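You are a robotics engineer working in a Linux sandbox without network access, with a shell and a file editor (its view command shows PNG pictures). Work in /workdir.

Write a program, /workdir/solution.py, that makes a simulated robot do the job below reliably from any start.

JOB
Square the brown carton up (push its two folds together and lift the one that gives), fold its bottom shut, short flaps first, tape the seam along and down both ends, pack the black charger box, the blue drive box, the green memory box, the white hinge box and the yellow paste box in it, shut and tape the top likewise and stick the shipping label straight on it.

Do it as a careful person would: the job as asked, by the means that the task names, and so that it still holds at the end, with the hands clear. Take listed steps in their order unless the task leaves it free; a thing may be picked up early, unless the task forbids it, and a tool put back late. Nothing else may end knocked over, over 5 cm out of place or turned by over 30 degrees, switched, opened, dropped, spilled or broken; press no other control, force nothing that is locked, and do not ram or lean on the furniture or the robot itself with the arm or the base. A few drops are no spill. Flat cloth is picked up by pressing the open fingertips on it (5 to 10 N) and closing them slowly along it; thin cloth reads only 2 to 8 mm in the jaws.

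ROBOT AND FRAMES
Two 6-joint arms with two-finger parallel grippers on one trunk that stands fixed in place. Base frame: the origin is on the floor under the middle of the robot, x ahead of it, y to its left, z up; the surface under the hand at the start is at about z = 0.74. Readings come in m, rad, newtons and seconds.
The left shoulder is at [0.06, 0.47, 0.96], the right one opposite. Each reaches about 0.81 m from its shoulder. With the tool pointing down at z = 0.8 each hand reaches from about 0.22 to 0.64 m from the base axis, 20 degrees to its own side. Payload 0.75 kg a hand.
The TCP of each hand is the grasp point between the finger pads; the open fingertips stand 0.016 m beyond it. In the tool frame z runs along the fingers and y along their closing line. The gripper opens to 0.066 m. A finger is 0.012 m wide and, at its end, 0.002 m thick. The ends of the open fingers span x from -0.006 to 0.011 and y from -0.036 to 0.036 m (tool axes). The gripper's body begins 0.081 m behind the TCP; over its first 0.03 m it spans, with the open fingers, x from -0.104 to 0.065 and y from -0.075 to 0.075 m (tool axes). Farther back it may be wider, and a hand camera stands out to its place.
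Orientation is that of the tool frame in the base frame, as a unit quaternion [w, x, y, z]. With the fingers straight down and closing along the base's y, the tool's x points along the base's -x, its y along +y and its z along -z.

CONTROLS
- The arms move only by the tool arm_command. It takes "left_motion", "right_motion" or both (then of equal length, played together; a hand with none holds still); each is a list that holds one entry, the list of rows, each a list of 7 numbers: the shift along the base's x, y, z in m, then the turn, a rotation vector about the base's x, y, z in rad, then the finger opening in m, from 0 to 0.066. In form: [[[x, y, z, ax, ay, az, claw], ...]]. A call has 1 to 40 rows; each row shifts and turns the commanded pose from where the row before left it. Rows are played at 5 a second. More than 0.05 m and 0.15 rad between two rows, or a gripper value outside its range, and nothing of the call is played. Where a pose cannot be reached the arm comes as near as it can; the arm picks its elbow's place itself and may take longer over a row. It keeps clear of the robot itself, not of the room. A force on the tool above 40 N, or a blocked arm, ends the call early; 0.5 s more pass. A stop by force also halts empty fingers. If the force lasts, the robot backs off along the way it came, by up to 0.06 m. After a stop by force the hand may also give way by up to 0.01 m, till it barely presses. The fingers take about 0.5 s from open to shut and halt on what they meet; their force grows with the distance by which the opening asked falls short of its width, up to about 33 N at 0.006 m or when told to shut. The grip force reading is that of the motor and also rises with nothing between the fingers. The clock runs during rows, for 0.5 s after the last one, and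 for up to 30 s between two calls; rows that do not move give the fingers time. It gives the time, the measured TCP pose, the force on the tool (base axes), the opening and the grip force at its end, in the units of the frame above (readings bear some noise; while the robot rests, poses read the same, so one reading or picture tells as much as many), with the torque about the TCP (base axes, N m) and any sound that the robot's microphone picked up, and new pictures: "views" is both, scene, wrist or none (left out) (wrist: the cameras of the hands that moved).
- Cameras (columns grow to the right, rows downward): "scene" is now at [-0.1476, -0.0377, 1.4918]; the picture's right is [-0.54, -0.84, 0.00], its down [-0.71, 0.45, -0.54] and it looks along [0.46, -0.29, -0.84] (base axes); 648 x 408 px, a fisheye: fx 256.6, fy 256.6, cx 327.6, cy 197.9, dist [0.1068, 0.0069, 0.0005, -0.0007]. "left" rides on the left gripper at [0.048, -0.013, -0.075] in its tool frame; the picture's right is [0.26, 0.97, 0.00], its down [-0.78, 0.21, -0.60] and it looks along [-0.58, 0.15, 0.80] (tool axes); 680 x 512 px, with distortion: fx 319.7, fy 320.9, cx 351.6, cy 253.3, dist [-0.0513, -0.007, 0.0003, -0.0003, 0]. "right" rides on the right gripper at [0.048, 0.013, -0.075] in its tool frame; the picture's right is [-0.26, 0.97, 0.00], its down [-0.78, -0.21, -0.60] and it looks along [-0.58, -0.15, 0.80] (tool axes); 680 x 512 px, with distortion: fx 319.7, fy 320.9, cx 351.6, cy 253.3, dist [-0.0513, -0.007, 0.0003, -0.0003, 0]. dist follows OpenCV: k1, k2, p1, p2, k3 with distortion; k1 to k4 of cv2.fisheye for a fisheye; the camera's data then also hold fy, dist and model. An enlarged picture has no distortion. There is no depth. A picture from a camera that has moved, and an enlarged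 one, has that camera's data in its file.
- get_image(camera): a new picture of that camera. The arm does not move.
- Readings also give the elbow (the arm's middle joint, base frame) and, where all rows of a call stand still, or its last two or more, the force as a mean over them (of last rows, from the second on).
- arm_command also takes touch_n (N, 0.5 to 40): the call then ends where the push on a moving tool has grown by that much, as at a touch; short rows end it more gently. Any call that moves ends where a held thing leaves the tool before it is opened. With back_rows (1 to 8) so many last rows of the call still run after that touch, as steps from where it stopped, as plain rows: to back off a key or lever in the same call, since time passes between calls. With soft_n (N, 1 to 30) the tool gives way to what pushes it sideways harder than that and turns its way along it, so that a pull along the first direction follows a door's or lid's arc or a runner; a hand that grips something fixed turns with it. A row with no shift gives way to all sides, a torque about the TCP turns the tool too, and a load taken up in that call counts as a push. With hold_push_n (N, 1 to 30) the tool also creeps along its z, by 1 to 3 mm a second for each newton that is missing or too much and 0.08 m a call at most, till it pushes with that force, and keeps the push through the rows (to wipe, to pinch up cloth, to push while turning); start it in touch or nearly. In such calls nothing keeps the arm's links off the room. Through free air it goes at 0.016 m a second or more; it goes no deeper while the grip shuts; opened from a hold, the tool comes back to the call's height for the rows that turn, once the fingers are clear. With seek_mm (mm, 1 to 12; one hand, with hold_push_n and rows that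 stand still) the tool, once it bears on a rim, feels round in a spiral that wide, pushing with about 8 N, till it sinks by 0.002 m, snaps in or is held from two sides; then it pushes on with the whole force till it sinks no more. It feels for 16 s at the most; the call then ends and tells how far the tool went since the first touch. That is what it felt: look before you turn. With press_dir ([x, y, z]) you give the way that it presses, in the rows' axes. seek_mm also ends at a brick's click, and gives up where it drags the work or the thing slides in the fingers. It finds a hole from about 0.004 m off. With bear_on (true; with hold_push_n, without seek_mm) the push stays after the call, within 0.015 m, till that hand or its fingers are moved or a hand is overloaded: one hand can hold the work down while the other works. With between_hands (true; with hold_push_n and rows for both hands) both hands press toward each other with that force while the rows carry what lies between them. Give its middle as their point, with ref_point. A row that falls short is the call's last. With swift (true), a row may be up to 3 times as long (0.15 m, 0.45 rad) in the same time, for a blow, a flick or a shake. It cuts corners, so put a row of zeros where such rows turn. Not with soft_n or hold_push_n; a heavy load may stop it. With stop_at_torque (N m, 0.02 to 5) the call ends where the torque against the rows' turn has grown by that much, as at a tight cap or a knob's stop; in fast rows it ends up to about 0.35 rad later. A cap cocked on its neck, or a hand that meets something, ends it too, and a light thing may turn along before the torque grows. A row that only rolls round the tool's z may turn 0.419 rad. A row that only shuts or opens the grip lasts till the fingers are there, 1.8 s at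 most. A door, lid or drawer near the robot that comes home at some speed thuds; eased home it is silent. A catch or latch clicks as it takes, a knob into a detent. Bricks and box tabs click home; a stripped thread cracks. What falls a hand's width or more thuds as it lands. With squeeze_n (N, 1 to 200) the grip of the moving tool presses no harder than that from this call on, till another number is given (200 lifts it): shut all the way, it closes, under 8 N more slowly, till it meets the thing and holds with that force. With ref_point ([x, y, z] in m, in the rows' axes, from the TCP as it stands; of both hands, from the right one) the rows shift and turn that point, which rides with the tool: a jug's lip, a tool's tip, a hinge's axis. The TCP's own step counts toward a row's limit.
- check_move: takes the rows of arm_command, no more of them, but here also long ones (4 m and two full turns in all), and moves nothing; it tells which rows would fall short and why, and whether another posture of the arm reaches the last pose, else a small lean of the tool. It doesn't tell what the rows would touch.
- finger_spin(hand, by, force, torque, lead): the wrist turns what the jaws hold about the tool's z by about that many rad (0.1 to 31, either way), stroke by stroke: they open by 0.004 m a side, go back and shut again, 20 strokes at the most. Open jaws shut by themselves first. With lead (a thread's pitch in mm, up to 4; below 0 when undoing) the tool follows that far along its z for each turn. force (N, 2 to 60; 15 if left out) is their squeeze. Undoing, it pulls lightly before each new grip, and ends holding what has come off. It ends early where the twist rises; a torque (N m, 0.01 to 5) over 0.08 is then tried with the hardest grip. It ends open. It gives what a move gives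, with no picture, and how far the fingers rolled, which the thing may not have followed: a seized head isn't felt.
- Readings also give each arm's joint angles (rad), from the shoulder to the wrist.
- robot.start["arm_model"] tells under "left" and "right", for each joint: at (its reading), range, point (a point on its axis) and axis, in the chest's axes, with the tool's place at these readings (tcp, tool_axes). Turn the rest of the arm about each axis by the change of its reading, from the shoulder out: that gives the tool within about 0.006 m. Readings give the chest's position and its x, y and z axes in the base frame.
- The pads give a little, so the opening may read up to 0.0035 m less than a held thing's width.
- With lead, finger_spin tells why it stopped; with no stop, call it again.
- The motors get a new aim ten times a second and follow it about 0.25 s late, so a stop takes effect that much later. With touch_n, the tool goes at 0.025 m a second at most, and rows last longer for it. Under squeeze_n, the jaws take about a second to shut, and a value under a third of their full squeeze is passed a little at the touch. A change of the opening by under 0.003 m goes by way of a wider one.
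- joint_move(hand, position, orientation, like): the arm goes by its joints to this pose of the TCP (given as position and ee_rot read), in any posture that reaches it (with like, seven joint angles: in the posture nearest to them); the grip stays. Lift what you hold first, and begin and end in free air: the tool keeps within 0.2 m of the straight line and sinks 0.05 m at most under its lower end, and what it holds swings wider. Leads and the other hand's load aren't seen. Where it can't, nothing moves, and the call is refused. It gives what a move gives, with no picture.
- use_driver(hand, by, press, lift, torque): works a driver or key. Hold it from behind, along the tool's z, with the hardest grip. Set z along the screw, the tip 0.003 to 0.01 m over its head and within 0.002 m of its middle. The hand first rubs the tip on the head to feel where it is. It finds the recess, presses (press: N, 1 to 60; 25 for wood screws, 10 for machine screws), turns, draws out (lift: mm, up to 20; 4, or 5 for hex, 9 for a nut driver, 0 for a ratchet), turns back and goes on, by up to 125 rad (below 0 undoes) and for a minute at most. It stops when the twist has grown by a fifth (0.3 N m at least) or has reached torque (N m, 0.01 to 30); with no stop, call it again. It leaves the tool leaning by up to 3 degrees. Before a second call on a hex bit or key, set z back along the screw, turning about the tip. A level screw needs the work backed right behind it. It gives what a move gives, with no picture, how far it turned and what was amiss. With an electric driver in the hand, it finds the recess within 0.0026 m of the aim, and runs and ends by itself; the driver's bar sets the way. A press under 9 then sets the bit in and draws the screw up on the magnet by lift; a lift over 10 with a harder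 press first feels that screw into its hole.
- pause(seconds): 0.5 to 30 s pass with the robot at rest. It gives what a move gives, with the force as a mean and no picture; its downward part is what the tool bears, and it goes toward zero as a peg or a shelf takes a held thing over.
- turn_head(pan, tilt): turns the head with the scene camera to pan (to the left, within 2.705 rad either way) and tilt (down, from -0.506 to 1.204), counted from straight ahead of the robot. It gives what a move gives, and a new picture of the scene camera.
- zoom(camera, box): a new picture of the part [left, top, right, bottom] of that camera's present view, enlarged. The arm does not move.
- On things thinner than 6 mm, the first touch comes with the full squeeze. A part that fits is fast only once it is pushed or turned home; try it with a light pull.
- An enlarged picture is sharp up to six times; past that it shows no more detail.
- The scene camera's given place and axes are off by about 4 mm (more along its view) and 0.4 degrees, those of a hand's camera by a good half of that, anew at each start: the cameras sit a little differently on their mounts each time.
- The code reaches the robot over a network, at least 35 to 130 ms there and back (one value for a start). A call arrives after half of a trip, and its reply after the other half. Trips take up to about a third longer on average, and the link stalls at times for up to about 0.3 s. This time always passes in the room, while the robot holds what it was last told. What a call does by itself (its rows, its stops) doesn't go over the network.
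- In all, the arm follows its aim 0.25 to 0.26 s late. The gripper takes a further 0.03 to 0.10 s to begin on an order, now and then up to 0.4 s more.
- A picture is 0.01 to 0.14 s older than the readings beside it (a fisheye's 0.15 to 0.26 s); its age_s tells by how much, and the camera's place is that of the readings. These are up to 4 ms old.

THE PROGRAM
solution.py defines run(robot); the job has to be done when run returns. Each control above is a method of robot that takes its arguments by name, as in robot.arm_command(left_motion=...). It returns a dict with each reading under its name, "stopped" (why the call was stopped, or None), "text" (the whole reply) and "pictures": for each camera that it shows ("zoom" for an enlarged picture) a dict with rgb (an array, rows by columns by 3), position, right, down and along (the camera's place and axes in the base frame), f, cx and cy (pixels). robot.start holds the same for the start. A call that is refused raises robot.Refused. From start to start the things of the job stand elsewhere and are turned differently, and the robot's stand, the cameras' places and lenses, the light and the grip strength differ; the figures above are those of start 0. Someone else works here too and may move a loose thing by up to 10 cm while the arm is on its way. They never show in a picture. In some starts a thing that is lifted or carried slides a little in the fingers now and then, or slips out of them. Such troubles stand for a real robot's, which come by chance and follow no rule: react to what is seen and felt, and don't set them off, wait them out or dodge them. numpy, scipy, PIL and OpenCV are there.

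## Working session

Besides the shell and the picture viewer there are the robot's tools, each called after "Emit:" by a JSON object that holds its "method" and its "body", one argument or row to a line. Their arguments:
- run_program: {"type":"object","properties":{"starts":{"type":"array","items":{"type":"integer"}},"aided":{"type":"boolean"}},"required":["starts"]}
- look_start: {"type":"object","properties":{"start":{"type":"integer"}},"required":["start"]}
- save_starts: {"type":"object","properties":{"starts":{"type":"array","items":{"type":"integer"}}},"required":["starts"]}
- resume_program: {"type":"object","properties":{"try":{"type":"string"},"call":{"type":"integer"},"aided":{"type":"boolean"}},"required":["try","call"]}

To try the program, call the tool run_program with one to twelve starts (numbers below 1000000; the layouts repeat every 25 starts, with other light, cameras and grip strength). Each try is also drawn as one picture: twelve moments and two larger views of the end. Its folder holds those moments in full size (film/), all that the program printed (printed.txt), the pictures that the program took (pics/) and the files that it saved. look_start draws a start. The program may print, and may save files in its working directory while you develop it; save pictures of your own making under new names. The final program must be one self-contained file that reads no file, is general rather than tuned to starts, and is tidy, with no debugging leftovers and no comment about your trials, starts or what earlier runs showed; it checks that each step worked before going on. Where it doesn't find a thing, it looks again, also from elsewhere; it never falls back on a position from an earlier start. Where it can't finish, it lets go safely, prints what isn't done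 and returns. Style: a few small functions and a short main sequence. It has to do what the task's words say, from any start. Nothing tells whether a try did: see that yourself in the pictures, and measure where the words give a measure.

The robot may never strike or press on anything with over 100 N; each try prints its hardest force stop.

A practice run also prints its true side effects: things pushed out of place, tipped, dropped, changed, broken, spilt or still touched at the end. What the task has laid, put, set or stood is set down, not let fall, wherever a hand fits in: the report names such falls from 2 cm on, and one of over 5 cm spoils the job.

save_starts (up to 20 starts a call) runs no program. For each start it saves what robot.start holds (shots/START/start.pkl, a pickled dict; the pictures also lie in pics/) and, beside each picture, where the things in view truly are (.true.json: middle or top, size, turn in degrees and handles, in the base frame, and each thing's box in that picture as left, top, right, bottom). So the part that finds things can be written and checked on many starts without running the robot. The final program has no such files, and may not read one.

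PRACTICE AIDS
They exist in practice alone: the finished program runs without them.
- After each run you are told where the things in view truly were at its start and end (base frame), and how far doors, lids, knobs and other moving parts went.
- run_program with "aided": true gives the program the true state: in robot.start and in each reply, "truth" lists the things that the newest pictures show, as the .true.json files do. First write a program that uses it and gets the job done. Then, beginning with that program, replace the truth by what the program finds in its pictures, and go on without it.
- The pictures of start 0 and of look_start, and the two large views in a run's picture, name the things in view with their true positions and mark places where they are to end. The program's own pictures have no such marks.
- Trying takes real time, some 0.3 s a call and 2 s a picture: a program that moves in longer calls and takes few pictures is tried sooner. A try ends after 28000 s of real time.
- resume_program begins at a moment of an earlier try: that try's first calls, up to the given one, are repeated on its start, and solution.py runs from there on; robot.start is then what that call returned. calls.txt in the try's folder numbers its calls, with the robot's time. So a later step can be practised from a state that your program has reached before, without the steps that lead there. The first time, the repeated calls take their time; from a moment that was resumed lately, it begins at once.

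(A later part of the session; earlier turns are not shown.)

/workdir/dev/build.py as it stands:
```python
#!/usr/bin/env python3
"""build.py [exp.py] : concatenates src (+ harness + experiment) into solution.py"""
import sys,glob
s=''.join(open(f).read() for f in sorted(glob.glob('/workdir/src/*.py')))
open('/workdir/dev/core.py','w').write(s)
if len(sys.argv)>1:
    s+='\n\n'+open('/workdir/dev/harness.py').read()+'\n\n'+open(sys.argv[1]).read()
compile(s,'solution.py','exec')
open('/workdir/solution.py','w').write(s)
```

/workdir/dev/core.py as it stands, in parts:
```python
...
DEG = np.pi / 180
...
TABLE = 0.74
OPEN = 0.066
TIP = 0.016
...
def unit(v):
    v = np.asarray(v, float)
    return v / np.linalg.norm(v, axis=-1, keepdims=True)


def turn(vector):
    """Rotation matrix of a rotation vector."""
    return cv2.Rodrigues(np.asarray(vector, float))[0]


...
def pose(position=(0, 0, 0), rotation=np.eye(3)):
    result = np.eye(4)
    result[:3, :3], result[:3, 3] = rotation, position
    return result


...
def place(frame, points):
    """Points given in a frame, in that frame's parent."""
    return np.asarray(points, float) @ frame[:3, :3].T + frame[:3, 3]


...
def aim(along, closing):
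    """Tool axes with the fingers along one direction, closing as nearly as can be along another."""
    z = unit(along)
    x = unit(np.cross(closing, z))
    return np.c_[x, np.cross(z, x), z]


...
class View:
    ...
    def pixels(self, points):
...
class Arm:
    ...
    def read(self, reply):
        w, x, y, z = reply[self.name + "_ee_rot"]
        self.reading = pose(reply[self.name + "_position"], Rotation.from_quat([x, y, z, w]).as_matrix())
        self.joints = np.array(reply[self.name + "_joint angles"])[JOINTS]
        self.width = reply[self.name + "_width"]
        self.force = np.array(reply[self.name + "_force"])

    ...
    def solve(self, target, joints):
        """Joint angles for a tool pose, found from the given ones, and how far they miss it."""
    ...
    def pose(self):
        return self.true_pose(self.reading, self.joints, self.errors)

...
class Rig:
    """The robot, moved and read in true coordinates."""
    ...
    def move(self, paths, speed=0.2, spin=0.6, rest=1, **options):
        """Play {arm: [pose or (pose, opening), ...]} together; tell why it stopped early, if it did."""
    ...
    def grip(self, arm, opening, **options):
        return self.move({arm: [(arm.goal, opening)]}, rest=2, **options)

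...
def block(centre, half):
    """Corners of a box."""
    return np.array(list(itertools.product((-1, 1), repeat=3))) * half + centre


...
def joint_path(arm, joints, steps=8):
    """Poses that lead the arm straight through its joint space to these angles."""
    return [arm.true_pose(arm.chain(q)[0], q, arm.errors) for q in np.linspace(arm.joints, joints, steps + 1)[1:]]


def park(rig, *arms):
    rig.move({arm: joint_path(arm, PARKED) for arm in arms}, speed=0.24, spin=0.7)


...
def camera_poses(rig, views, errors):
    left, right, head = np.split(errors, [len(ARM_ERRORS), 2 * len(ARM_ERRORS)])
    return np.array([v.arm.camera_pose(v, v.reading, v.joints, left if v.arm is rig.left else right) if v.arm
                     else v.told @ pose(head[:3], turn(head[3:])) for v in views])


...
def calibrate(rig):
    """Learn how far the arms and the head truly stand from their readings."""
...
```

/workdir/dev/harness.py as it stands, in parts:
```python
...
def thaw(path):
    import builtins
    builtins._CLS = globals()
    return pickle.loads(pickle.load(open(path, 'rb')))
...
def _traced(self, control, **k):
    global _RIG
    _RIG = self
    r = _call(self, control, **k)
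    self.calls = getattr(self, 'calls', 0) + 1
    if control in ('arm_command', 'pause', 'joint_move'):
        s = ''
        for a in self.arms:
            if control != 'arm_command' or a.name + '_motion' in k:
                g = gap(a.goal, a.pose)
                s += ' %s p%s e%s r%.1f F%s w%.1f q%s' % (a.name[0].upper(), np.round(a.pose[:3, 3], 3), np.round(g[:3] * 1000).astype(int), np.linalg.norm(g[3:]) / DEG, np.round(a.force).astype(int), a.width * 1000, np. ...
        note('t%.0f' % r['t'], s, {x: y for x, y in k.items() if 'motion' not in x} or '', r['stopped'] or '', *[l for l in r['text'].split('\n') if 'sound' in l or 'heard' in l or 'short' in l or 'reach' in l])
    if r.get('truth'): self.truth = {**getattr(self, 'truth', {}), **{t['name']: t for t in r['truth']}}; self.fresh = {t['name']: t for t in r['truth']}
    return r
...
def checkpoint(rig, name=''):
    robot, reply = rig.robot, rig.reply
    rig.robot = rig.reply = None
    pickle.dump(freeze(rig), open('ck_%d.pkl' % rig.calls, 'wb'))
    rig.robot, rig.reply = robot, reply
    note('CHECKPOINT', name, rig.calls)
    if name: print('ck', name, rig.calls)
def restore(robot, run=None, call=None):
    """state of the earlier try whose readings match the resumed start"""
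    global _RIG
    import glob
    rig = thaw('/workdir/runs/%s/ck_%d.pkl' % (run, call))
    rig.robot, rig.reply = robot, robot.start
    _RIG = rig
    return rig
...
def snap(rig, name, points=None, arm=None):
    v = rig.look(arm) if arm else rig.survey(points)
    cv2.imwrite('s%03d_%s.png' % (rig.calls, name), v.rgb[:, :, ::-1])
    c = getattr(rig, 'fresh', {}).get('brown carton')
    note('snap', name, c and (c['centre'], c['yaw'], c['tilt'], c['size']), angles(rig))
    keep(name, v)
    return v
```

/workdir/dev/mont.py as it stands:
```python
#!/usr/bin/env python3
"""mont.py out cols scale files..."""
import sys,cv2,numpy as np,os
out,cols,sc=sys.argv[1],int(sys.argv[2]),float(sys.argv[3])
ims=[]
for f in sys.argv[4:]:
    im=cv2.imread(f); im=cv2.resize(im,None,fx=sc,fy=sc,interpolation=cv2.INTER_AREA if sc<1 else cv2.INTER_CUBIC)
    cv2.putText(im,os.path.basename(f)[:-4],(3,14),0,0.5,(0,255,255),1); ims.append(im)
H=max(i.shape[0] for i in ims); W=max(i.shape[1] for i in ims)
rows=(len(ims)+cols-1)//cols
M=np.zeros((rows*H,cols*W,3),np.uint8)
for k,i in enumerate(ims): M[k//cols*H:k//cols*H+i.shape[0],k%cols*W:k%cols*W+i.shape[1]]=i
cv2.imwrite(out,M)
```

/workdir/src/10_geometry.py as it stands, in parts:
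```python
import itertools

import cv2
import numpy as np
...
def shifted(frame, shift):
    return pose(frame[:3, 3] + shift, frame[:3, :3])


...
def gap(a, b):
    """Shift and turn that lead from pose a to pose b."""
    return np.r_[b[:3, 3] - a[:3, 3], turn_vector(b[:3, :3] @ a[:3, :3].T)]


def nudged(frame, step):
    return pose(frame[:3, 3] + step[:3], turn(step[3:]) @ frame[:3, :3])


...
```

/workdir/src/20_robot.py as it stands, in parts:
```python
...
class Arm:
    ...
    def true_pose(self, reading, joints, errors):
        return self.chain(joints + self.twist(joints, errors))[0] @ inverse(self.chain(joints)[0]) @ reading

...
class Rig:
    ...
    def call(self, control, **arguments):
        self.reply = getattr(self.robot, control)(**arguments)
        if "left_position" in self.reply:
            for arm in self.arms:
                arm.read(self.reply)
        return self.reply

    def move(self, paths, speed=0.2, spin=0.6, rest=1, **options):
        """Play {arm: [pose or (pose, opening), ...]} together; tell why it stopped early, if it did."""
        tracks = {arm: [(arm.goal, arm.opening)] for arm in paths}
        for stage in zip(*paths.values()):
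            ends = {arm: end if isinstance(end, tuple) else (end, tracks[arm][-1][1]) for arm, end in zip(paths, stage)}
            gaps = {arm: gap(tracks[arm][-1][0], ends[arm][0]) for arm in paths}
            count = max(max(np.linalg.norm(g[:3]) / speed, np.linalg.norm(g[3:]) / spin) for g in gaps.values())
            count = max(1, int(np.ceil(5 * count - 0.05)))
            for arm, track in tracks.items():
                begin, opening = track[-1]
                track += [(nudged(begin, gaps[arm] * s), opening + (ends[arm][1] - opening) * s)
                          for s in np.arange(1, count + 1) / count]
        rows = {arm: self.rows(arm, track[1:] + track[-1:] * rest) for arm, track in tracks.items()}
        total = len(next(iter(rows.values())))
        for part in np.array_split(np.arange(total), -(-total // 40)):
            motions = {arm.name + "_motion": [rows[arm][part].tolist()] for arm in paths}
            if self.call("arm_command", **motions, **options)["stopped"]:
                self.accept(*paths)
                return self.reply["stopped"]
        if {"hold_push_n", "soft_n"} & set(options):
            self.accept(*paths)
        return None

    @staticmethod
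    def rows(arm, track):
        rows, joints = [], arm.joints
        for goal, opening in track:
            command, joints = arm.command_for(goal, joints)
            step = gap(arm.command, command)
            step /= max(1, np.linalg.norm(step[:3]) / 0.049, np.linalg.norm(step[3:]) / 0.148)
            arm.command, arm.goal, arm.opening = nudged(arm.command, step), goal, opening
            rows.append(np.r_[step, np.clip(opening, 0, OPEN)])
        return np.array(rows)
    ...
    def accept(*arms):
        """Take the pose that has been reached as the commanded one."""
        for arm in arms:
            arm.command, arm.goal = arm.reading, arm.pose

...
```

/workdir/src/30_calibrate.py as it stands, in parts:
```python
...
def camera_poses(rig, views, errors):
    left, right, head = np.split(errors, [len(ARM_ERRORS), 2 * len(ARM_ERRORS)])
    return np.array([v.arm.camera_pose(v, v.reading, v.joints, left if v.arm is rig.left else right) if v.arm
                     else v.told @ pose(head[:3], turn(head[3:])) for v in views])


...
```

```bash
cd /workdir; tail -n 12 runs/006_start18/log.txt | cut -c1-420;  tail -n 9 runs/006_start0/log.txt | cut -c1-420
cat > dev/dv.py <<'EOF'
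"""offline helpers: from dv import *"""
import sys,glob,json,pickle,builtins,os,types
_src=open('/workdir/dev/core.py').read()+open('/workdir/dev/harness.py').read()
exec(compile(_src,'core','exec'),globals())
def note(*a): print(*[round(x,4) if isinstance(x,float) else x for x in a])
def keep(*a): pass
def ld(pat):
    f=sorted(glob.glob('/workdir/runs/'+pat)); return thaw(f[-1])
def draw(v,pts,col=(255,0,255),im=None,closed=True):
    im=v.rgb.copy() if im is None else im
    cv2.polylines(im,[np.round(v.pixels(np.array(pts))*16).astype(np.int32)],closed,col,1,cv2.LINE_AA,4); return im
def save(name,im,sc=1): cv2.imwrite('/workdir/tmp/%s.png'%name,cv2.resize(im,None,fx=sc,fy=sc,interpolation=cv2.INTER_CUBIC if sc>=1 else cv2.INTER_AREA)[...,::-1] if im.ndim==3 else cv2.resize(im,None,fx=sc,fy=sc))
def tile(ims,cols):
    H=max(i.shape[0] for i in ims); W=max(i.shape[1] for i in ims); M=np.zeros((-(-len(ims)//cols)*H,cols*W,3),np.uint8)
    for k,i in enumerate(ims): M[k//cols*H:k//cols*H+i.shape[0],k%cols*W:k%cols*W+i.shape[1]]=i if i.ndim==3 else i[...,None]
    return M
def truth0(i):
    d={}
    for c in ['scene','left','right']:
        for t in json.load(open(f'/workdir/shots/{i%25}/pics/000_{c}.true.json'))['things']: d[t['name']]=t
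    return d
def topface(t):
    return place(pose(t['centre'],turn(Z*t['yaw']*DEG)),np.array([[1,1,1],[1,-1,1],[-1,-1,1],[-1,1,1]])*np.array(t['size'])/2)
EOF
cd dev; python3 -c "
from dv import *
rig=ld('006_start18/ck_33.pkl'); V=ld('006_start18/*calibration.pkl')
ims=[]
for k in (0,5,8,9,16,20):
    v=V[k]; v.pose=camera_poses(rig,[v],np.r_[rig.left.errors,rig.right.errors,rig.head_errors])[0]; im=v.rgb.copy()
    for n,t in truth0(18).items():
        if 'box' in n or 'ship' in n: draw(v,topface(t),im=im)
    ims.append(im[:512,:648])
save('a',tile(ims,3),0.8)
"
```

```text
[11] t18  L p[0.375 0.049 1.009] e[ 0  3 -2] r0.9 F[-3  4 -1] w66.2 q[0.9 0.3 1.4 0.1 1.  1.4] R p[ 0.464 -0.149  0.968] e[-3  1 -2] r1.4 F[-5 -5 -1] w66.2 q[ 0.8  0.7  0.9 -0.5  1.7  0.2]  
[14] t23  L p[0.465 0.15  0.969] e[-2 -1  0] r1.5 F[-4  5 -1] w66.2 q[ 0.8  0.7  0.9 -0.4  1.7  0.2] R p[ 0.378 -0.047  1.   ] e[  2  -1 -11] r1.6 F[3 4 1] w66.2 q[0.9 0.3 1.4 0.1 1.  1.4]  
[17] t27  L p[0.339 0.173 1.073] e[ 2 -2 -1] r2.7 F[ 3 -4  2] w66.2 q[ 1.1  0.1  1.5 -0.6  1.5 -1. ] R p[ 0.34  -0.192  0.936] e[-3  2 -2] r0.4 F[ 3  2 -1] w66.2 q[ 0.5 -0.1  2.3  1.2  0.5 -0.3]  
[20] t30  L p[0.365 0.291 0.964] e[-3  1  2] r2.2 F[ 2 -2  0] w66.2 q[ 0.9 -0.2  2.4 -1.1  0.7  0.2] R p[ 0.376 -0.389  0.963] e[-4  4  1] r1.2 F[-2  1  0] w66.2 q[-0.2 -0.1  2.3  1.   1.2 -1.1]  
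[23] t35  L p[0.325 0.182 1.04 ] e[-2  5  0] r0.7 F[-2  2 -1] w66.2 q[ 0.9 -0.2  2.  -0.3  0.9  0.6] R p[ 0.268 -0.403  1.062] e[1 2 3] r1.2 F[ 3 -1  0] w66.2 q[-0.4 -0.5  2.3  0.9  1.6 -0.8]  
[26] t38  L p[0.349 0.497 1.116] e[ 3 -1 -1] r1.4 F[-1  0 -3] w66.2 q[-0.1 -0.3  1.7  0.   1.6 -0.1] R p[ 0.343 -0.5    1.118] e[-2 -1  1] r1.1 F[-3  0 -2] w66.2 q[-0.1 -0.4  1.7  0.   1.6 -0.1]  
[32] bundle 741 [112 175 108 193 116 145 192 125 149 189 113 273 128 199 183 188  79  67  75 106  93] 0.258 [-0.076  0.177 -0.101 -0.7    0.621 -0.194  0.069 -0.073 -0.052 -0.364 -0.024 -1.34  -0.519  0.029  0.133 -0.238 -0.203 -0.104  1.135 -0.184  0.612 -0.218  0.151  0.253  0.548  0.466  1.483 -0.062
  0.239  0.109  0.087  0.279 -0.774 -0.283 -0.388 -2.574] [0.019 0.061 0.037 0.006 0.008 0.084 0.205 0.202 0.215 0.117 0.081 0.132 0.105 0.601 0.797 0.017 0.06  0.032 0.005 0.006 0.084 0.182 0.187 0.186 0.118 0.079 0.151 0.096 0.599 0.798 0.372 0.549 0.169
 0.264 0.173 0.123]
[32] 10.5547
[33] snap all ([0.41, -0.075, 0.742], -90.0, 0, [0.24, 0.101, 0.004]) {}
[33] CHECKPOINT calibrated 33
[20] t32  L p[0.368 0.289 0.967] e[-1 -2  5] r2.6 F[ 2 -3  0] w65.9 q[ 0.9 -0.2  2.4 -1.1  0.7  0.1] R p[ 0.376 -0.389  0.961] e[-4  3  0] r1.4 F[-2  2 -1] w66.1 q[-0.2 -0.1  2.3  1.   1.2 -1.1]  
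[23] t37  L p[0.327 0.18  1.043] e[0 2 4] r0.9 F[-2  2 -1] w65.9 q[ 0.9 -0.2  2.  -0.3  0.9  0.6] R p[ 0.27  -0.405  1.062] e[2 0 3] r0.7 F[4 0 2] w66.1 q[-0.4 -0.5  2.3  0.8  1.6 -0.8]  
[26] t40  L p[0.347 0.495 1.12 ] e[ 1 -4  3] r1.7 F[ 1 -1 -2] w65.9 q[-0.1 -0.3  1.7  0.   1.6 -0.1] R p[ 0.344 -0.498  1.116] e[-1  0  0] r0.8 F[-2  0 -2] w66.1 q[-0.1 -0.3  1.8  0.   1.6 -0.1]  
[32] bundle 577 [137 144 133 149  96 110 150 114  71 167  58 149 161 138 108 108  53  32  59  29  48] 0.2774 [ 0.066  0.076  0.005  0.318 -0.276 -0.26   0.549 -0.384 -0.547  0.382 -0.148 -0.055 -0.791 -0.189 -0.199 -0.36  -0.212 -0.042  0.197  0.614  1.008 -0.037  0.228  0.03   0.723  1.056  0.061  1.692
  0.391  0.42   0.021  0.144  2.467  0.781 -0.582  1.234] [0.021 0.073 0.038 0.007 0.008 0.084 0.242 0.238 0.256 0.129 0.107 0.183 0.124 0.605 0.798 0.023 0.07  0.04  0.006 0.007 0.084 0.219 0.21  0.221 0.131 0.102 0.176 0.107 0.6   0.801 0.414 0.583 0.218
 0.284 0.196 0.139]
[32] 9.7624
[33] snap all ([0.421, -0.201, 0.742], -77.0, 0, [0.24, 0.101, 0.004]) {'back bottom flap': 0.0, 'back wall': 178.0}
[33] CHECKPOINT calibrated 33
```

View /workdir/tmp/a.png

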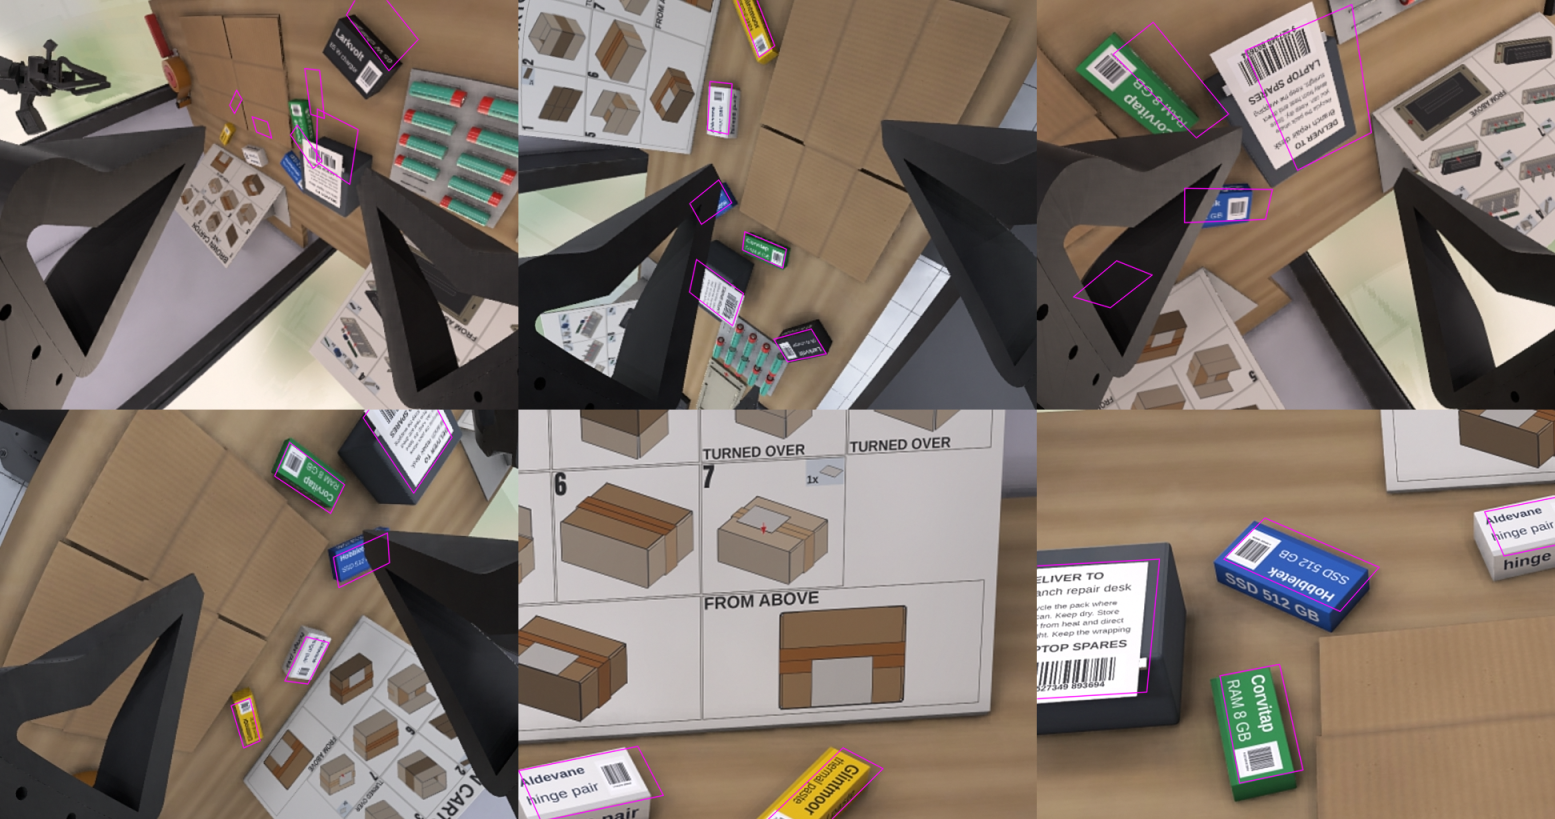

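```bash
cd /workdir; sed -i 's/left if v.arm is rig.left else right/left if v.arm.side > 0 else right/' src/30_calibrate.py; dev/build.py; cd dev; python3 -c "
from dv import *
ims=[]
for s in (18,0):
  rig=ld(f'006_start{s}/ck_33.pkl'); V=ld(f'006_start{s}/*calibration.pkl')
  for k in (8,9,20):
    v=V[k]; v.pose=camera_poses(rig,[v],np.r_[rig.left.errors,rig.right.errors,rig.head_errors])[0]; im=v.rgb.copy()
    for n,t in truth0(s).items():
        if 'box' in n or 'ship' in n: draw(v,topface(t),im=im)
    if k==20:
      v.pose=v.told
      for n,t in truth0(s).items():
        if 'box' in n or 'ship' in n: draw(v,topface(t),(0,255,255),im=im)
    ims.append(im[:560,:648])
save('a',tile(ims,3),0.8)
"
```

```text
(no output)
```

View /workdir/tmp/a.png

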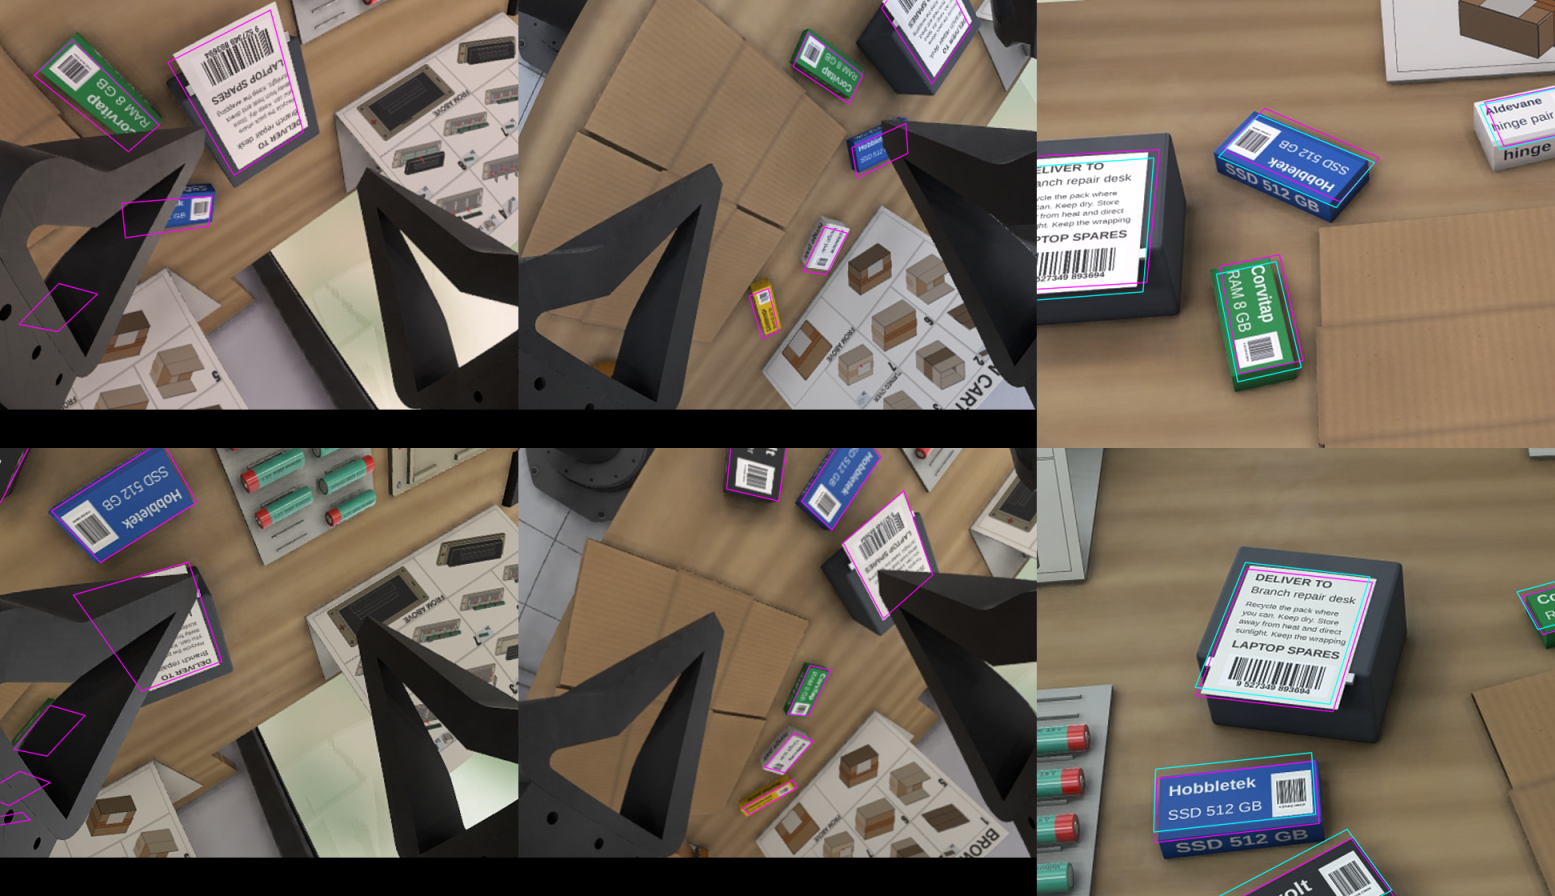

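```bash
cd /workdir
cat > dev/e.py <<'EOF'
def run(robot):
    rig=Rig(robot); L,R=rig.arms
    calibrate(rig)
    eye=rig.overview.eye; p=np.array([0.36,-0.15,1.0]); d=unit(p-eye); a=unit(np.cross(d,Z)); b=np.cross(a,d)
    for name,ax,w in (('side',aim(-a*0.3-b,d),0.066),('front',aim(-a*0.3-b,-a),0.066),('shut',aim(-a*0.3-b,-a),0.0)):
        T=pose(p,ax); q,e=R.solve(T,np.array([0.7,0,1.7,0,1.3,0.5])); note(name,q,e)
        rig.move({R:joint_path(R,q)}); rig.grip(R,w)
        snap(rig,name,block(place(T,[0,0,-0.08]),[0.07]*3)); note(R.pose)
    rig.grip(R,OPEN); park(rig,R)
    checkpoint(rig,'calibrated')
    c=np.array([0.46,-0.025,TABLE]); ALL=block([0.45,-0.1,0.82],[0.14,0.24,0.08])
    snap(rig,'flat',ALL)
    aL=aim([0.2,-0.35,-1],-X); aR=aim([0,0.15,-1],-X)
    def tip(p,ax): return pose(np.array(p)-TIP*ax[:,2],ax)
    l0=c+[0,0.14,0.0]; r0=c+[0,-0.325,0.0]
    rig.move({L:[tip(l0+0.15*Z,aL),tip(l0+0.02*Z,aL)],R:[tip(r0+0.15*Z,aR),tip(r0+0.02*Z,aR)]},rest=3)
    snap(rig,'down',ALL)
    for arm,p,ax in((L,l0,aL),(R,r0,aR)):
        rig.move({arm:[tip(p-0.015*Z,ax)]},speed=0.02,touch_n=4)
        note(rig.reply['text'])
    checkpoint(rig,'touch')
EOF
dev/build.py dev/e.py
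```

```text
(no output)
```

Emit:
{"method": "run_program", "body": {
  "starts": [19],
  "aided": true
}}

```text
start 19: the program ran to its end; ended at 82 s after 48 calls; force stops 0; side effects: none; picture: runs/007_start19/film.png
truly, at the start (base frame, m): brown carton middle [0.46, -0.025, 0.742], turned -90.0 degrees; black charger box middle [0.313, 0.214, 0.758], turned -87.0 degrees; brown carton inside top [0.415, -0.025, 0.833], turned -90.0 degrees; blue drive box middle [0.425, 0.274, 0.751], turned 50.0 degrees; green memory box middle [0.642, 0.118, 0.749], turned -72.0 degrees; white hinge box middle [0.668, -0.095, 0.754], turned 164.0 degrees; yellow paste box middle [0.648, -0.287, 0.751], turned -82.0 degrees; shipping label middle [0.558, 0.25, 0.815], turned -90.0 degrees; brown carton back bottom flap middle [0.364, -0.205, 0.752], turned to 0.0 degrees (shut 90.0, open 0.0); label feeder middle [0.581, 0.25, 0.777], turned -90.0 degrees; brown carton back wall middle [0.46, -0.205, 0.752], turned to 178.0 degrees (shut 90.0, open 0.0); brown carton front bottom flap middle [0.364, -0.025, 0.742], turned to 0.0 degrees (shut 90.0, open 0.0); brown carton left bottom flap middle [0.368, 0.005, 0.749], turned to 0.0 degrees (shut 90.0, open 0.0); lithium cell middle [0.396, 0.393, 0.755], turned 90.0 degrees; lithium cell middle [0.434, 0.393, 0.755], turned -90.0 degrees; brown carton left wall middle [0.46, 0.005, 0.749], turned to 2.0 degrees (shut 90.0, open 0.0)
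truly, at the end (base frame, m): brown carton middle [0.46, -0.025, 0.742], turned -90.0 degrees; black charger box middle [0.313, 0.214, 0.758], turned -87.0 degrees; brown carton inside top [0.415, -0.025, 0.833], turned -90.0 degrees; blue drive box middle [0.425, 0.274, 0.751], turned 50.0 degrees; green memory box middle [0.642, 0.118, 0.749], turned -72.0 degrees; white hinge box middle [0.668, -0.095, 0.754], turned 164.0 degrees; yellow paste box middle [0.648, -0.287, 0.751], turned -82.0 degrees; shipping label middle [0.558, 0.25, 0.815], turned -90.0 degrees; red tape gun middle [0.454, -0.466, 0.769], turned 10.0 degrees; brown carton right wall middle [0.46, -0.235, 0.745], turned to 2.0 degrees (shut 90.0, open 0.0); brown carton left wall middle [0.46, 0.005, 0.749], turned to 2.0 degrees (shut 90.0, open 0.0); brown carton right top flap middle [0.552, -0.235, 0.745], turned to -0.0 degrees (shut 90.0, open 0.0); brown carton back wall middle [0.46, -0.205, 0.752], turned to 178.0 degrees (shut 90.0, open 0.0); brown carton left top flap middle [0.552, 0.005, 0.749], turned to 0.0 degrees (shut 90.0, open 0.0); brown carton right bottom flap middle [0.368, -0.235, 0.745], turned to -0.0 degrees (shut 90.0, open 0.0); brown carton left bottom flap middle [0.368, 0.005, 0.749], turned to 0.0 degrees (shut 90.0, open 0.0)
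truly, parts that move: brown carton back bottom flap turns from 90 (shut) to 0 (open) degrees: 0 at the start, 0 to 0 on the way, 0 at the end; brown carton back wall turns from 90 (shut) to 0 (open) degrees: 178 at the start, 178 to 178 on the way, 178 at the end; brown carton front bottom flap turns from 90 (shut) to 0 (open) degrees: 0 at the start, 0 to 0 on the way, 0 at the end; brown carton left bottom flap turns from 90 (shut) to 0 (open) degrees: 0 at the start, 0 to 0 on the way, 0 at the end; brown carton left wall turns from 90 (shut) to 0 (open) degrees: 2 at the start, 2 to 2 on the way, 2 at the end; brown carton right bottom flap turns from 90 (shut) to 0 (open) degrees: -0 at the start, -0 to -0 on the way, -0 at the end; brown carton back top flap turns from 90 (shut) to 0 (open) degrees: 0 at the start, 0 to 0 on the way, 0 at the end; brown carton front top flap turns from 90 (shut) to 0 (open) degrees: 0 at the start, 0 to 0 on the way, 0 at the end
ck calibrated 43
ck touch 48
```

```bash
cd /workdir; sed -n '/snap flat/,$p' runs/007_start19/log.txt | grep -v -e chest -e elbow -e allow -e head -e finger_f| cut -c1-300; cd dev; python3 -c "
from dv import *
ims=[]
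for n in ('side','front','shut'):
    v=ld(f'007_start19/*_{n}.pkl'); T=v.arm
    ims.append(v.rgb)
ims.append(ld('007_start19/*_down.pkl').rgb)
save('a',tile(ims,2))
"
```

```text
[44] snap flat ([0.46, -0.025, 0.742], -90.0, 0, [0.24, 0.101, 0.004]) {}
[45] t77  L p[0.458 0.123 0.778] e[1 2 3] r1.9 F[0 0 1] w65.8 q[0.6 0.7 1.6 0.3 0.5 2.1] R p[ 0.458 -0.355  0.781] e[-2 -3  6] r1.5 F[1 0 2] w66.1 q[ 0.2  0.5  1.8  0.3  0.8 -1.5]  
[46] snap down ([0.46, -0.025, 0.742], -90.0, 0, [0.24, 0.101, 0.004]) {'right wall': 2.0, 'left wall': 2.0, 'back wall': 178.0, 'left top flap': 0.0, 'left bottom flap': 0.0, 'right bottom flap': -0.0, 'back top flap': 0.0}
[47] t79  L p[0.457 0.122 0.76 ] e[ 0  2 20] r1.5 F[0 2 3] w65.8 q[0.6 0.7 1.6 0.3 0.5 2.1] {'touch_n': 4} stopped in row 8 (left hand): the force on the tool changed by as much as was asked; the commanded pose now lies on the row's line, as far along as the tool got
[47] t: 79.2
left_position: [0.4662, 0.1297, 0.765]
left_ee_rot: [0.062, 0.745, -0.638, 0.185]
left_force: [0.2, 1.8, 3.3]
left_wrist_torque: [0.1, 0.19, -0.1]
left_width: 0.0658
left_joint angles: [0.642, 0.693, 0.0, 1.621, 0.323, 0.482, 2.103]
right_position: [0.4663, -0.352, 0.7874]
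right_ee_rot: [0.076, -0.656, 0.747, 0.08]
right_force: [-0.6, 0.5, 0.4]
right_wrist_torque: [-0.01, -0.01, 0.0]
right_width: 0.0661
right_joint angles: [0.182, 0.508, 0.0, 1.841, 0.311, 0.768, -1.484]
stopped in row 8 (left hand): the force on the tool changed by as much as was asked; the commanded pose now lies on the row's line, as far along as the tool got
[48] t82  R p[ 0.459 -0.355  0.754] e[-1 -3 14] r1.6 F[ 0 -1  3] w66.0 q[ 0.2  0.6  1.8  0.3  0.7 -1.5] {'touch_n': 4} stopped in row 10 (right hand): the force on the tool changed by as much as was asked; the commanded pose now lies on the row's line, as far along as the tool got
[48] t: 81.9
left_position: [0.466, 0.1302, 0.765]
left_ee_rot: [0.062, 0.745, -0.638, 0.183]
left_force: [-1.1, 0.8, 0.3]
left_wrist_torque: [-0.06, -0.01, -0.01]
left_width: 0.0657
left_joint angles: [0.642, 0.693, 0.0, 1.621, 0.318, 0.485, 2.11]
right_position: [0.468, -0.3525, 0.7602]
right_ee_rot: [0.077, -0.657, 0.746, 0.077]
right_force: [-0.1, -0.6, 3.1]
right_wrist_torque: [-0.07, -0.23, -0.04]
right_width: 0.066
right_joint angles: [0.182, 0.574, 0.0, 1.841, 0.332, 0.698, -1.513]
stopped in row 10 (right hand): the force on the tool changed by as much as was asked; the commanded pose now lies on the row's line, as far along as the tool got
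[48] CHECKPOINT touch 48
```

View /workdir/tmp/a.png

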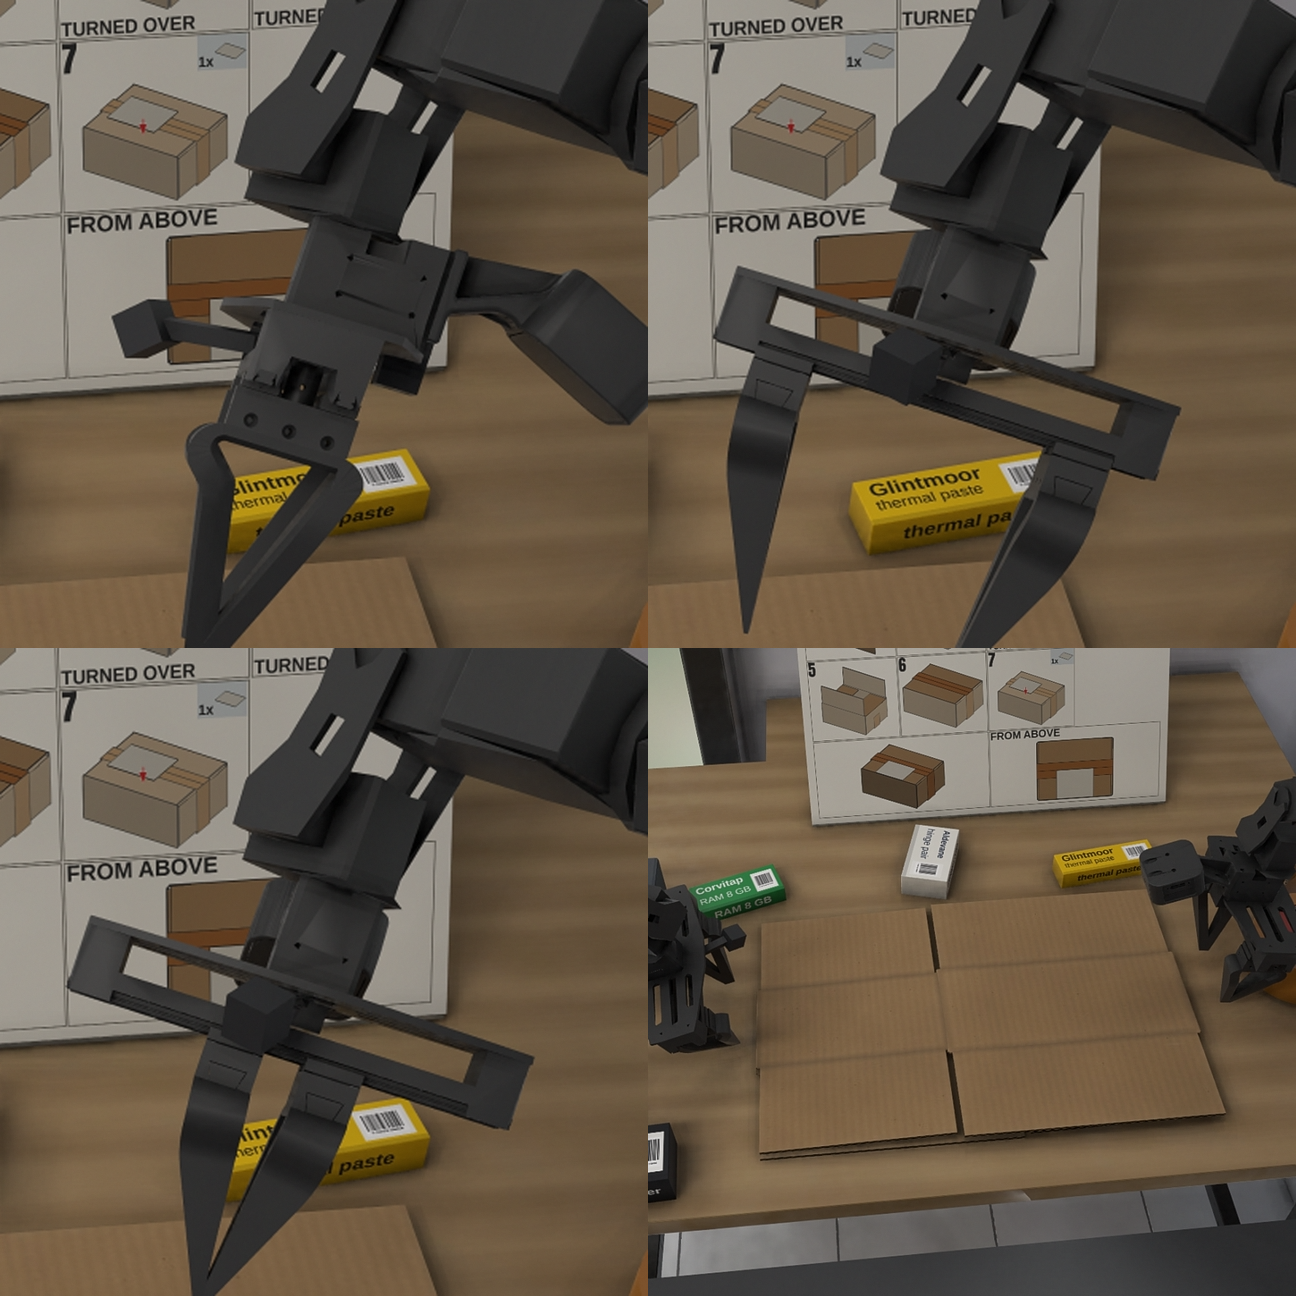

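```bash
cd /workdir
python3 - <<'EOF'
import re
s=open('/workdir/src/20_robot.py').read()
old=s[s.index("        rows = {arm: self.rows(arm"):s.index("    @staticmethod\n    def rows")]
new='''        tracks = {arm: track[1:] + track[-1:] * rest for arm, track in tracks.items()}
        total = len(next(iter(tracks.values())))
        for part in np.array_split(np.arange(total), -(-total // 40)):
            before = {arm: arm.command for arm in paths}
            rows = {arm: self.rows(arm, track[part[0]:part[-1] + 1]) for arm, track in tracks.items()}
            motions = {arm.name + "_motion": [rows[arm].tolist()] for arm in paths}
            if self.call("arm_command", **motions, **options)["stopped"]:
                for arm in paths:
                    self.rewind(arm, before[arm], rows[arm])
                return self.reply["stopped"]
            if {"hold_push_n", "soft_n"} & set(options):
                self.accept(*paths)
        return None

    def rewind(self, arm, command, rows):
        """After an early stop the commanded pose lies on the rows' line, as far along as the tool got."""
        row = re.search(r"row (\\d+)", self.reply["stopped"])
        rows = rows[:int(row.group(1))] if row else rows
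        passed = [command]
        for step in np.repeat(rows[:, :6] / 8, 8, axis=0):
            passed.append(nudged(passed[-1], step))
        arm.command = min(passed, key=lambda p: np.linalg.norm(gap(p, arm.reading) * [1, 1, 1, 0.05, 0.05, 0.05]))
        arm.goal, arm.opening = arm.true_pose(arm.command, arm.joints, arm.errors), rows[-1, 6]

'''
s=s.replace(old,new); open('/workdir/src/20_robot.py','w').write(s)
s=open('/workdir/src/10_geometry.py').read().replace("import itertools\n","import itertools\nimport re\n"); open('/workdir/src/10_geometry.py','w').write(s)
s=open('/workdir/dev/harness.py').read().replace("r['stopped'] or '', *[l for l in r['text'].split('\\n') if 'sound' in l or 'heard' in l or 'short' in l or 'reach' in l])","*[l[:160].replace('the force on the tool changed by as much as was asked; the commanded pose now lies on the row\\'s line, as far along as the tool got','touch') for l in r['text'].split('\\n') if not re.match(r'(t:|left_|right_|chest|head|left joints|right joints)',l)])")
open('/workdir/dev/harness.py','w').write(s)
EOF
cat > dev/e.py <<'EOF'
def run(robot):
    rig=restore(robot,'007_start19',43); L,R=rig.arms
    c=np.array([0.46,-0.025,TABLE]); ALL=block([0.45,-0.1,0.82],[0.14,0.24,0.08])
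    aL=aim([0.0,-0.35,-1],-X); aR=aim([0,0.15,-1],-X)
    def tip(p,ax): return pose(np.array(p)-TIP*ax[:,2],ax)
    l0=c+[0,0.14,0.0]; r0=c+[0,-0.325,0.0]
    rig.move({L:[tip(l0+0.15*Z,aL),tip(l0+0.02*Z,aL)],R:[tip(r0+0.15*Z,aR),tip(r0+0.02*Z,aR)]},rest=3)
    for arm,p,ax in((L,l0,aL),(R,r0,aR)):
        rig.move({arm:[tip(p-0.015*Z,ax)]},speed=0.02,touch_n=4)
        rig.move({arm:[shifted(arm.goal,0.002*Z)]})
    rig.move({L:[shifted(L.goal,-0.012*Y)]},speed=0.02)
    rig.move({R:[shifted(R.goal,0.05*Y)]},speed=0.02,touch_n=7)
    snap(rig,'pushed',ALL)
    checkpoint(rig,'touch')
    T0=R.goal
    for a0,a1 in((0,15),(15,40),(40,70),(70,90),(90,110)):
        rig.move({R:[shifted(T0,0.18*np.array([0,1-np.cos(a*DEG),np.sin(a*DEG)])) for a in np.linspace(a0,a1,6)[1:]]},speed=0.05)
        snap(rig,'a%d'%a1,ALL)
        checkpoint(rig)
    rig.move({R:[shifted(R.goal,[0,-0.15,0.02])]},speed=0.05)
    snap(rig,'free',ALL)
EOF
dev/build.py dev/e.py
```

```text
(no output)
```

Emit:
{"method": "resume_program", "body": {
  "try": "007_start19",
  "call": 43,
  "aided": true
}}

```text
start 19: the program ran to its end; ended at 107 s after 20 calls; force stops 0; side effects: none; picture: runs/008_start19/film.png
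truly, at the start (base frame, m): brown carton middle [0.46, -0.025, 0.742], turned -90.0 degrees; black charger box middle [0.313, 0.214, 0.758], turned -87.0 degrees; brown carton inside top [0.415, -0.025, 0.833], turned -90.0 degrees; blue drive box middle [0.425, 0.274, 0.751], turned 50.0 degrees; green memory box middle [0.642, 0.118, 0.749], turned -72.0 degrees; white hinge box middle [0.668, -0.095, 0.754], turned 164.0 degrees; yellow paste box middle [0.648, -0.287, 0.751], turned -82.0 degrees; shipping label middle [0.558, 0.25, 0.815], turned -90.0 degrees; brown carton back bottom flap middle [0.364, -0.205, 0.752], turned to 0.0 degrees (shut 90.0, open 0.0); label feeder middle [0.581, 0.25, 0.777], turned -90.0 degrees; brown carton back wall middle [0.46, -0.205, 0.752], turned to 178.0 degrees (shut 90.0, open 0.0); brown carton front bottom flap middle [0.364, -0.025, 0.742], turned to 0.0 degrees (shut 90.0, open 0.0); brown carton left bottom flap middle [0.368, 0.005, 0.749], turned to 0.0 degrees (shut 90.0, open 0.0); lithium cell middle [0.396, 0.393, 0.755], turned 90.0 degrees; lithium cell middle [0.434, 0.393, 0.755], turned -90.0 degrees; brown carton left wall middle [0.46, 0.005, 0.749], turned to 2.0 degrees (shut 90.0, open 0.0)
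truly, at the end (base frame, m): brown carton middle [0.46, -0.017, 0.742], turned -89.0 degrees; black charger box middle [0.313, 0.214, 0.758], turned -87.0 degrees; brown carton inside top [0.416, -0.017, 0.833], turned -89.0 degrees; blue drive box middle [0.425, 0.274, 0.751], turned 50.0 degrees; green memory box middle [0.642, 0.118, 0.749], turned -72.0 degrees; white hinge box middle [0.668, -0.095, 0.754], turned 164.0 degrees; yellow paste box middle [0.648, -0.287, 0.751], turned -82.0 degrees; shipping label middle [0.558, 0.25, 0.815], turned -90.0 degrees; brown carton left wall middle [0.46, 0.014, 0.749], turned to 2.0 degrees (shut 90.0, open 0.0); brown carton left top flap middle [0.552, 0.014, 0.749], turned to 0.0 degrees (shut 90.0, open 0.0); brown carton left bottom flap middle [0.368, 0.013, 0.749], turned to 0.0 degrees (shut 90.0, open 0.0); brown carton front top flap middle [0.557, -0.016, 0.742], turned to -0.0 degrees (shut 90.0, open 0.0); brown carton front bottom flap middle [0.364, -0.017, 0.742], turned to -0.0 degrees (shut 90.0, open 0.0); label feeder middle [0.581, 0.25, 0.777], turned -90.0 degrees; brown carton back wall middle [0.462, -0.196, 0.752], turned to 178.0 degrees (shut 90.0, open 0.0); brown carton back top flap middle [0.558, -0.195, 0.752], turned to 0.0 degrees (shut 90.0, open 0.0)
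truly, parts that move: brown carton back bottom flap turns from 90 (shut) to 0 (open) degrees: 0 at the start, 0 to 0 on the way, 0 at the end; brown carton back wall turns from 90 (shut) to 0 (open) degrees: 178 at the start, 178 to 178 on the way, 178 at the end; brown carton front bottom flap turns from 90 (shut) to 0 (open) degrees: 0 at the start, 0 to 0 on the way, -0 at the end; brown carton left bottom flap turns from 90 (shut) to 0 (open) degrees: 0 at the start, 0 to 0 on the way, 0 at the end; brown carton left wall turns from 90 (shut) to 0 (open) degrees: 2 at the start, 2 to 2 on the way, 2 at the end; brown carton back top flap turns from 90 (shut) to 0 (open) degrees: 0 at the start, 0 to 0 on the way, 0 at the end; brown carton front top flap turns from 90 (shut) to 0 (open) degrees: 0 at the start, 0 to 0 on the way, -0 at the end; brown carton left top flap turns from 90 (shut) to 0 (open) degrees: 0 at the start, 0 to 0 on the way, 0 at the end
ck touch 51
```

```bash
cd /workdir; cut -c1-260 runs/008_start19/log.txt | head -22; dev/mont.py tmp/a.png 3 0.7 runs/008_start19/s0{51,53,55}*.png
```

```text
[44] t77  L p[0.461 0.123 0.778] e[1 2 3] r1.6 F[0 0 1] w65.8 q[0.6 0.7 1.5 0.4 0.8 2. ] R p[ 0.459 -0.356  0.782] e[-1 -4  6] r1.6 F[1 0 2] w66.1 q[ 0.2  0.5  1.8  0.3  0.8 -1.5] 
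[45] t79  L p[0.46  0.124 0.754] e[ 0  4 14] r1.8 F[-1  0  1] w65.8 q[0.6 0.8 1.5 0.4 0.7 2. ] {'touch_n': 4} stopped in row 9 (left hand): touch
[46] t80  L p[0.459 0.125 0.754] e[-1  4 -2] r2.0 F[0 0 0] w65.8 q[0.6 0.8 1.5 0.4 0.8 2. ] 
[47] t83  R p[ 0.461 -0.356  0.754] e[ 1 -3 13] r0.9 F[-2  0  2] w66.1 q[ 0.2  0.6  1.8  0.3  0.7 -1.5] {'touch_n': 4} stopped in row 10 (right hand): the force on the tool changed by as much as was asked; the commanded pose now lies on the row's line, as far 
[48] t84  R p[ 0.461 -0.356  0.754] e[ 2 -3 -1] r0.9 F[ 1 -1 -2] w66.1 q[ 0.2  0.6  1.8  0.3  0.7 -1.5] 
[49] t85  L p[0.46  0.115 0.756] e[0 7 1] r2.0 F[-5  3  2] w65.8 q[0.6 0.8 1.4 0.4 0.8 2. ] 
[50] t88  R p[ 0.461 -0.326  0.756] e[  2 -24   0] r0.8 F[0 0 0] w66.1 q[ 0.3  0.6  1.8  0.3  0.7 -1.4] {'touch_n': 7} stopped in row 12 (right hand): the force on the tool changed by as much as was asked; the commanded pose now lies on the row's line, as far 
[51] snap pushed ([0.461, -0.016, 0.743], -90.0, 1, [0.24, 0.101, 0.004]) {'left wall': 2.0, 'back wall': 178.0, 'left top flap': 0.0, 'right bottom flap': -0.0, 'left bottom flap': 0.0, 'back top flap': 0.0, 'back bottom flap': 0.0}
[51] CHECKPOINT touch 51
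[52] t90  R p[ 0.455 -0.324  0.793] e[-4 -3 -9] r2.1 F[-1 -1 -2] w66.1 q[ 0.3  0.5  1.8  0.3  0.8 -1.4] 
[53] snap a15 ([0.461, -0.016, 0.743], -90.0, 1, [0.24, 0.101, 0.004]) {'left wall': 2.0, 'back wall': 178.0, 'left top flap': 0.0, 'right bottom flap': -0.0, 'left bottom flap': 0.0, 'back bottom flap': 0.0, 'back top flap': 0.0}
[53] CHECKPOINT  53
[54] t94  R p[ 0.459 -0.288  0.861] e[  0  -4 -10] r2.2 F[ 0 -1 -3] w66.1 q[ 0.3  0.4  1.7  0.3  1.  -1.2] 
[55] snap a40 ([0.461, -0.016, 0.743], -90.0, 0, [0.24, 0.101, 0.004]) {'left wall': 2.0, 'left top flap': 0.0, 'left bottom flap': 0.0, 'back wall': 178.0, 'right bottom flap': -0.0, 'front top flap': -0.0, 'front bottom flap': 0.0, 'back top flap': 0.0}
[55] CHECKPOINT  55
[56] t96  R p[ 0.462 -0.211  0.923] e[ 3 -2 -2] r0.9 F[-5 -3  0] w66.1 q[ 0.5  0.4  1.4  0.2  1.2 -1.1] 
[57] snap a70 ([0.46, -0.016, 0.742], -90.0, 0, [0.24, 0.101, 0.004]) {'left wall': 2.0, 'left top flap': 0.0, 'left bottom flap': 0.0, 'front top flap': -0.0, 'front bottom flap': -0.0, 'back wall': 178.0, 'back top flap': 0.0}
[57] CHECKPOINT  57
[58] t99  R p[ 0.463 -0.149  0.933] e[ 4 -3 -2] r0.9 F[-5 -3 -1] w66.1 q[ 0.6  0.5  1.2  0.2  1.3 -0.9] 
[59] snap a90 ([0.46, -0.017, 0.742], -89.0, 0, [0.24, 0.101, 0.004]) {'left wall': 2.0, 'left top flap': 0.0, 'left bottom flap': 0.0, 'front top flap': -0.0, 'front bottom flap': -0.0, 'back wall': 178.0, 'back top flap': 0.0}
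[59] CHECKPOINT  59
[60] t102  R p[ 0.466 -0.089  0.921] e[ 6 -4 -4] r0.9 F[-5 -6 -2] w66.1 q[ 0.7  0.7  1.   0.2  1.4 -0.8] 
```

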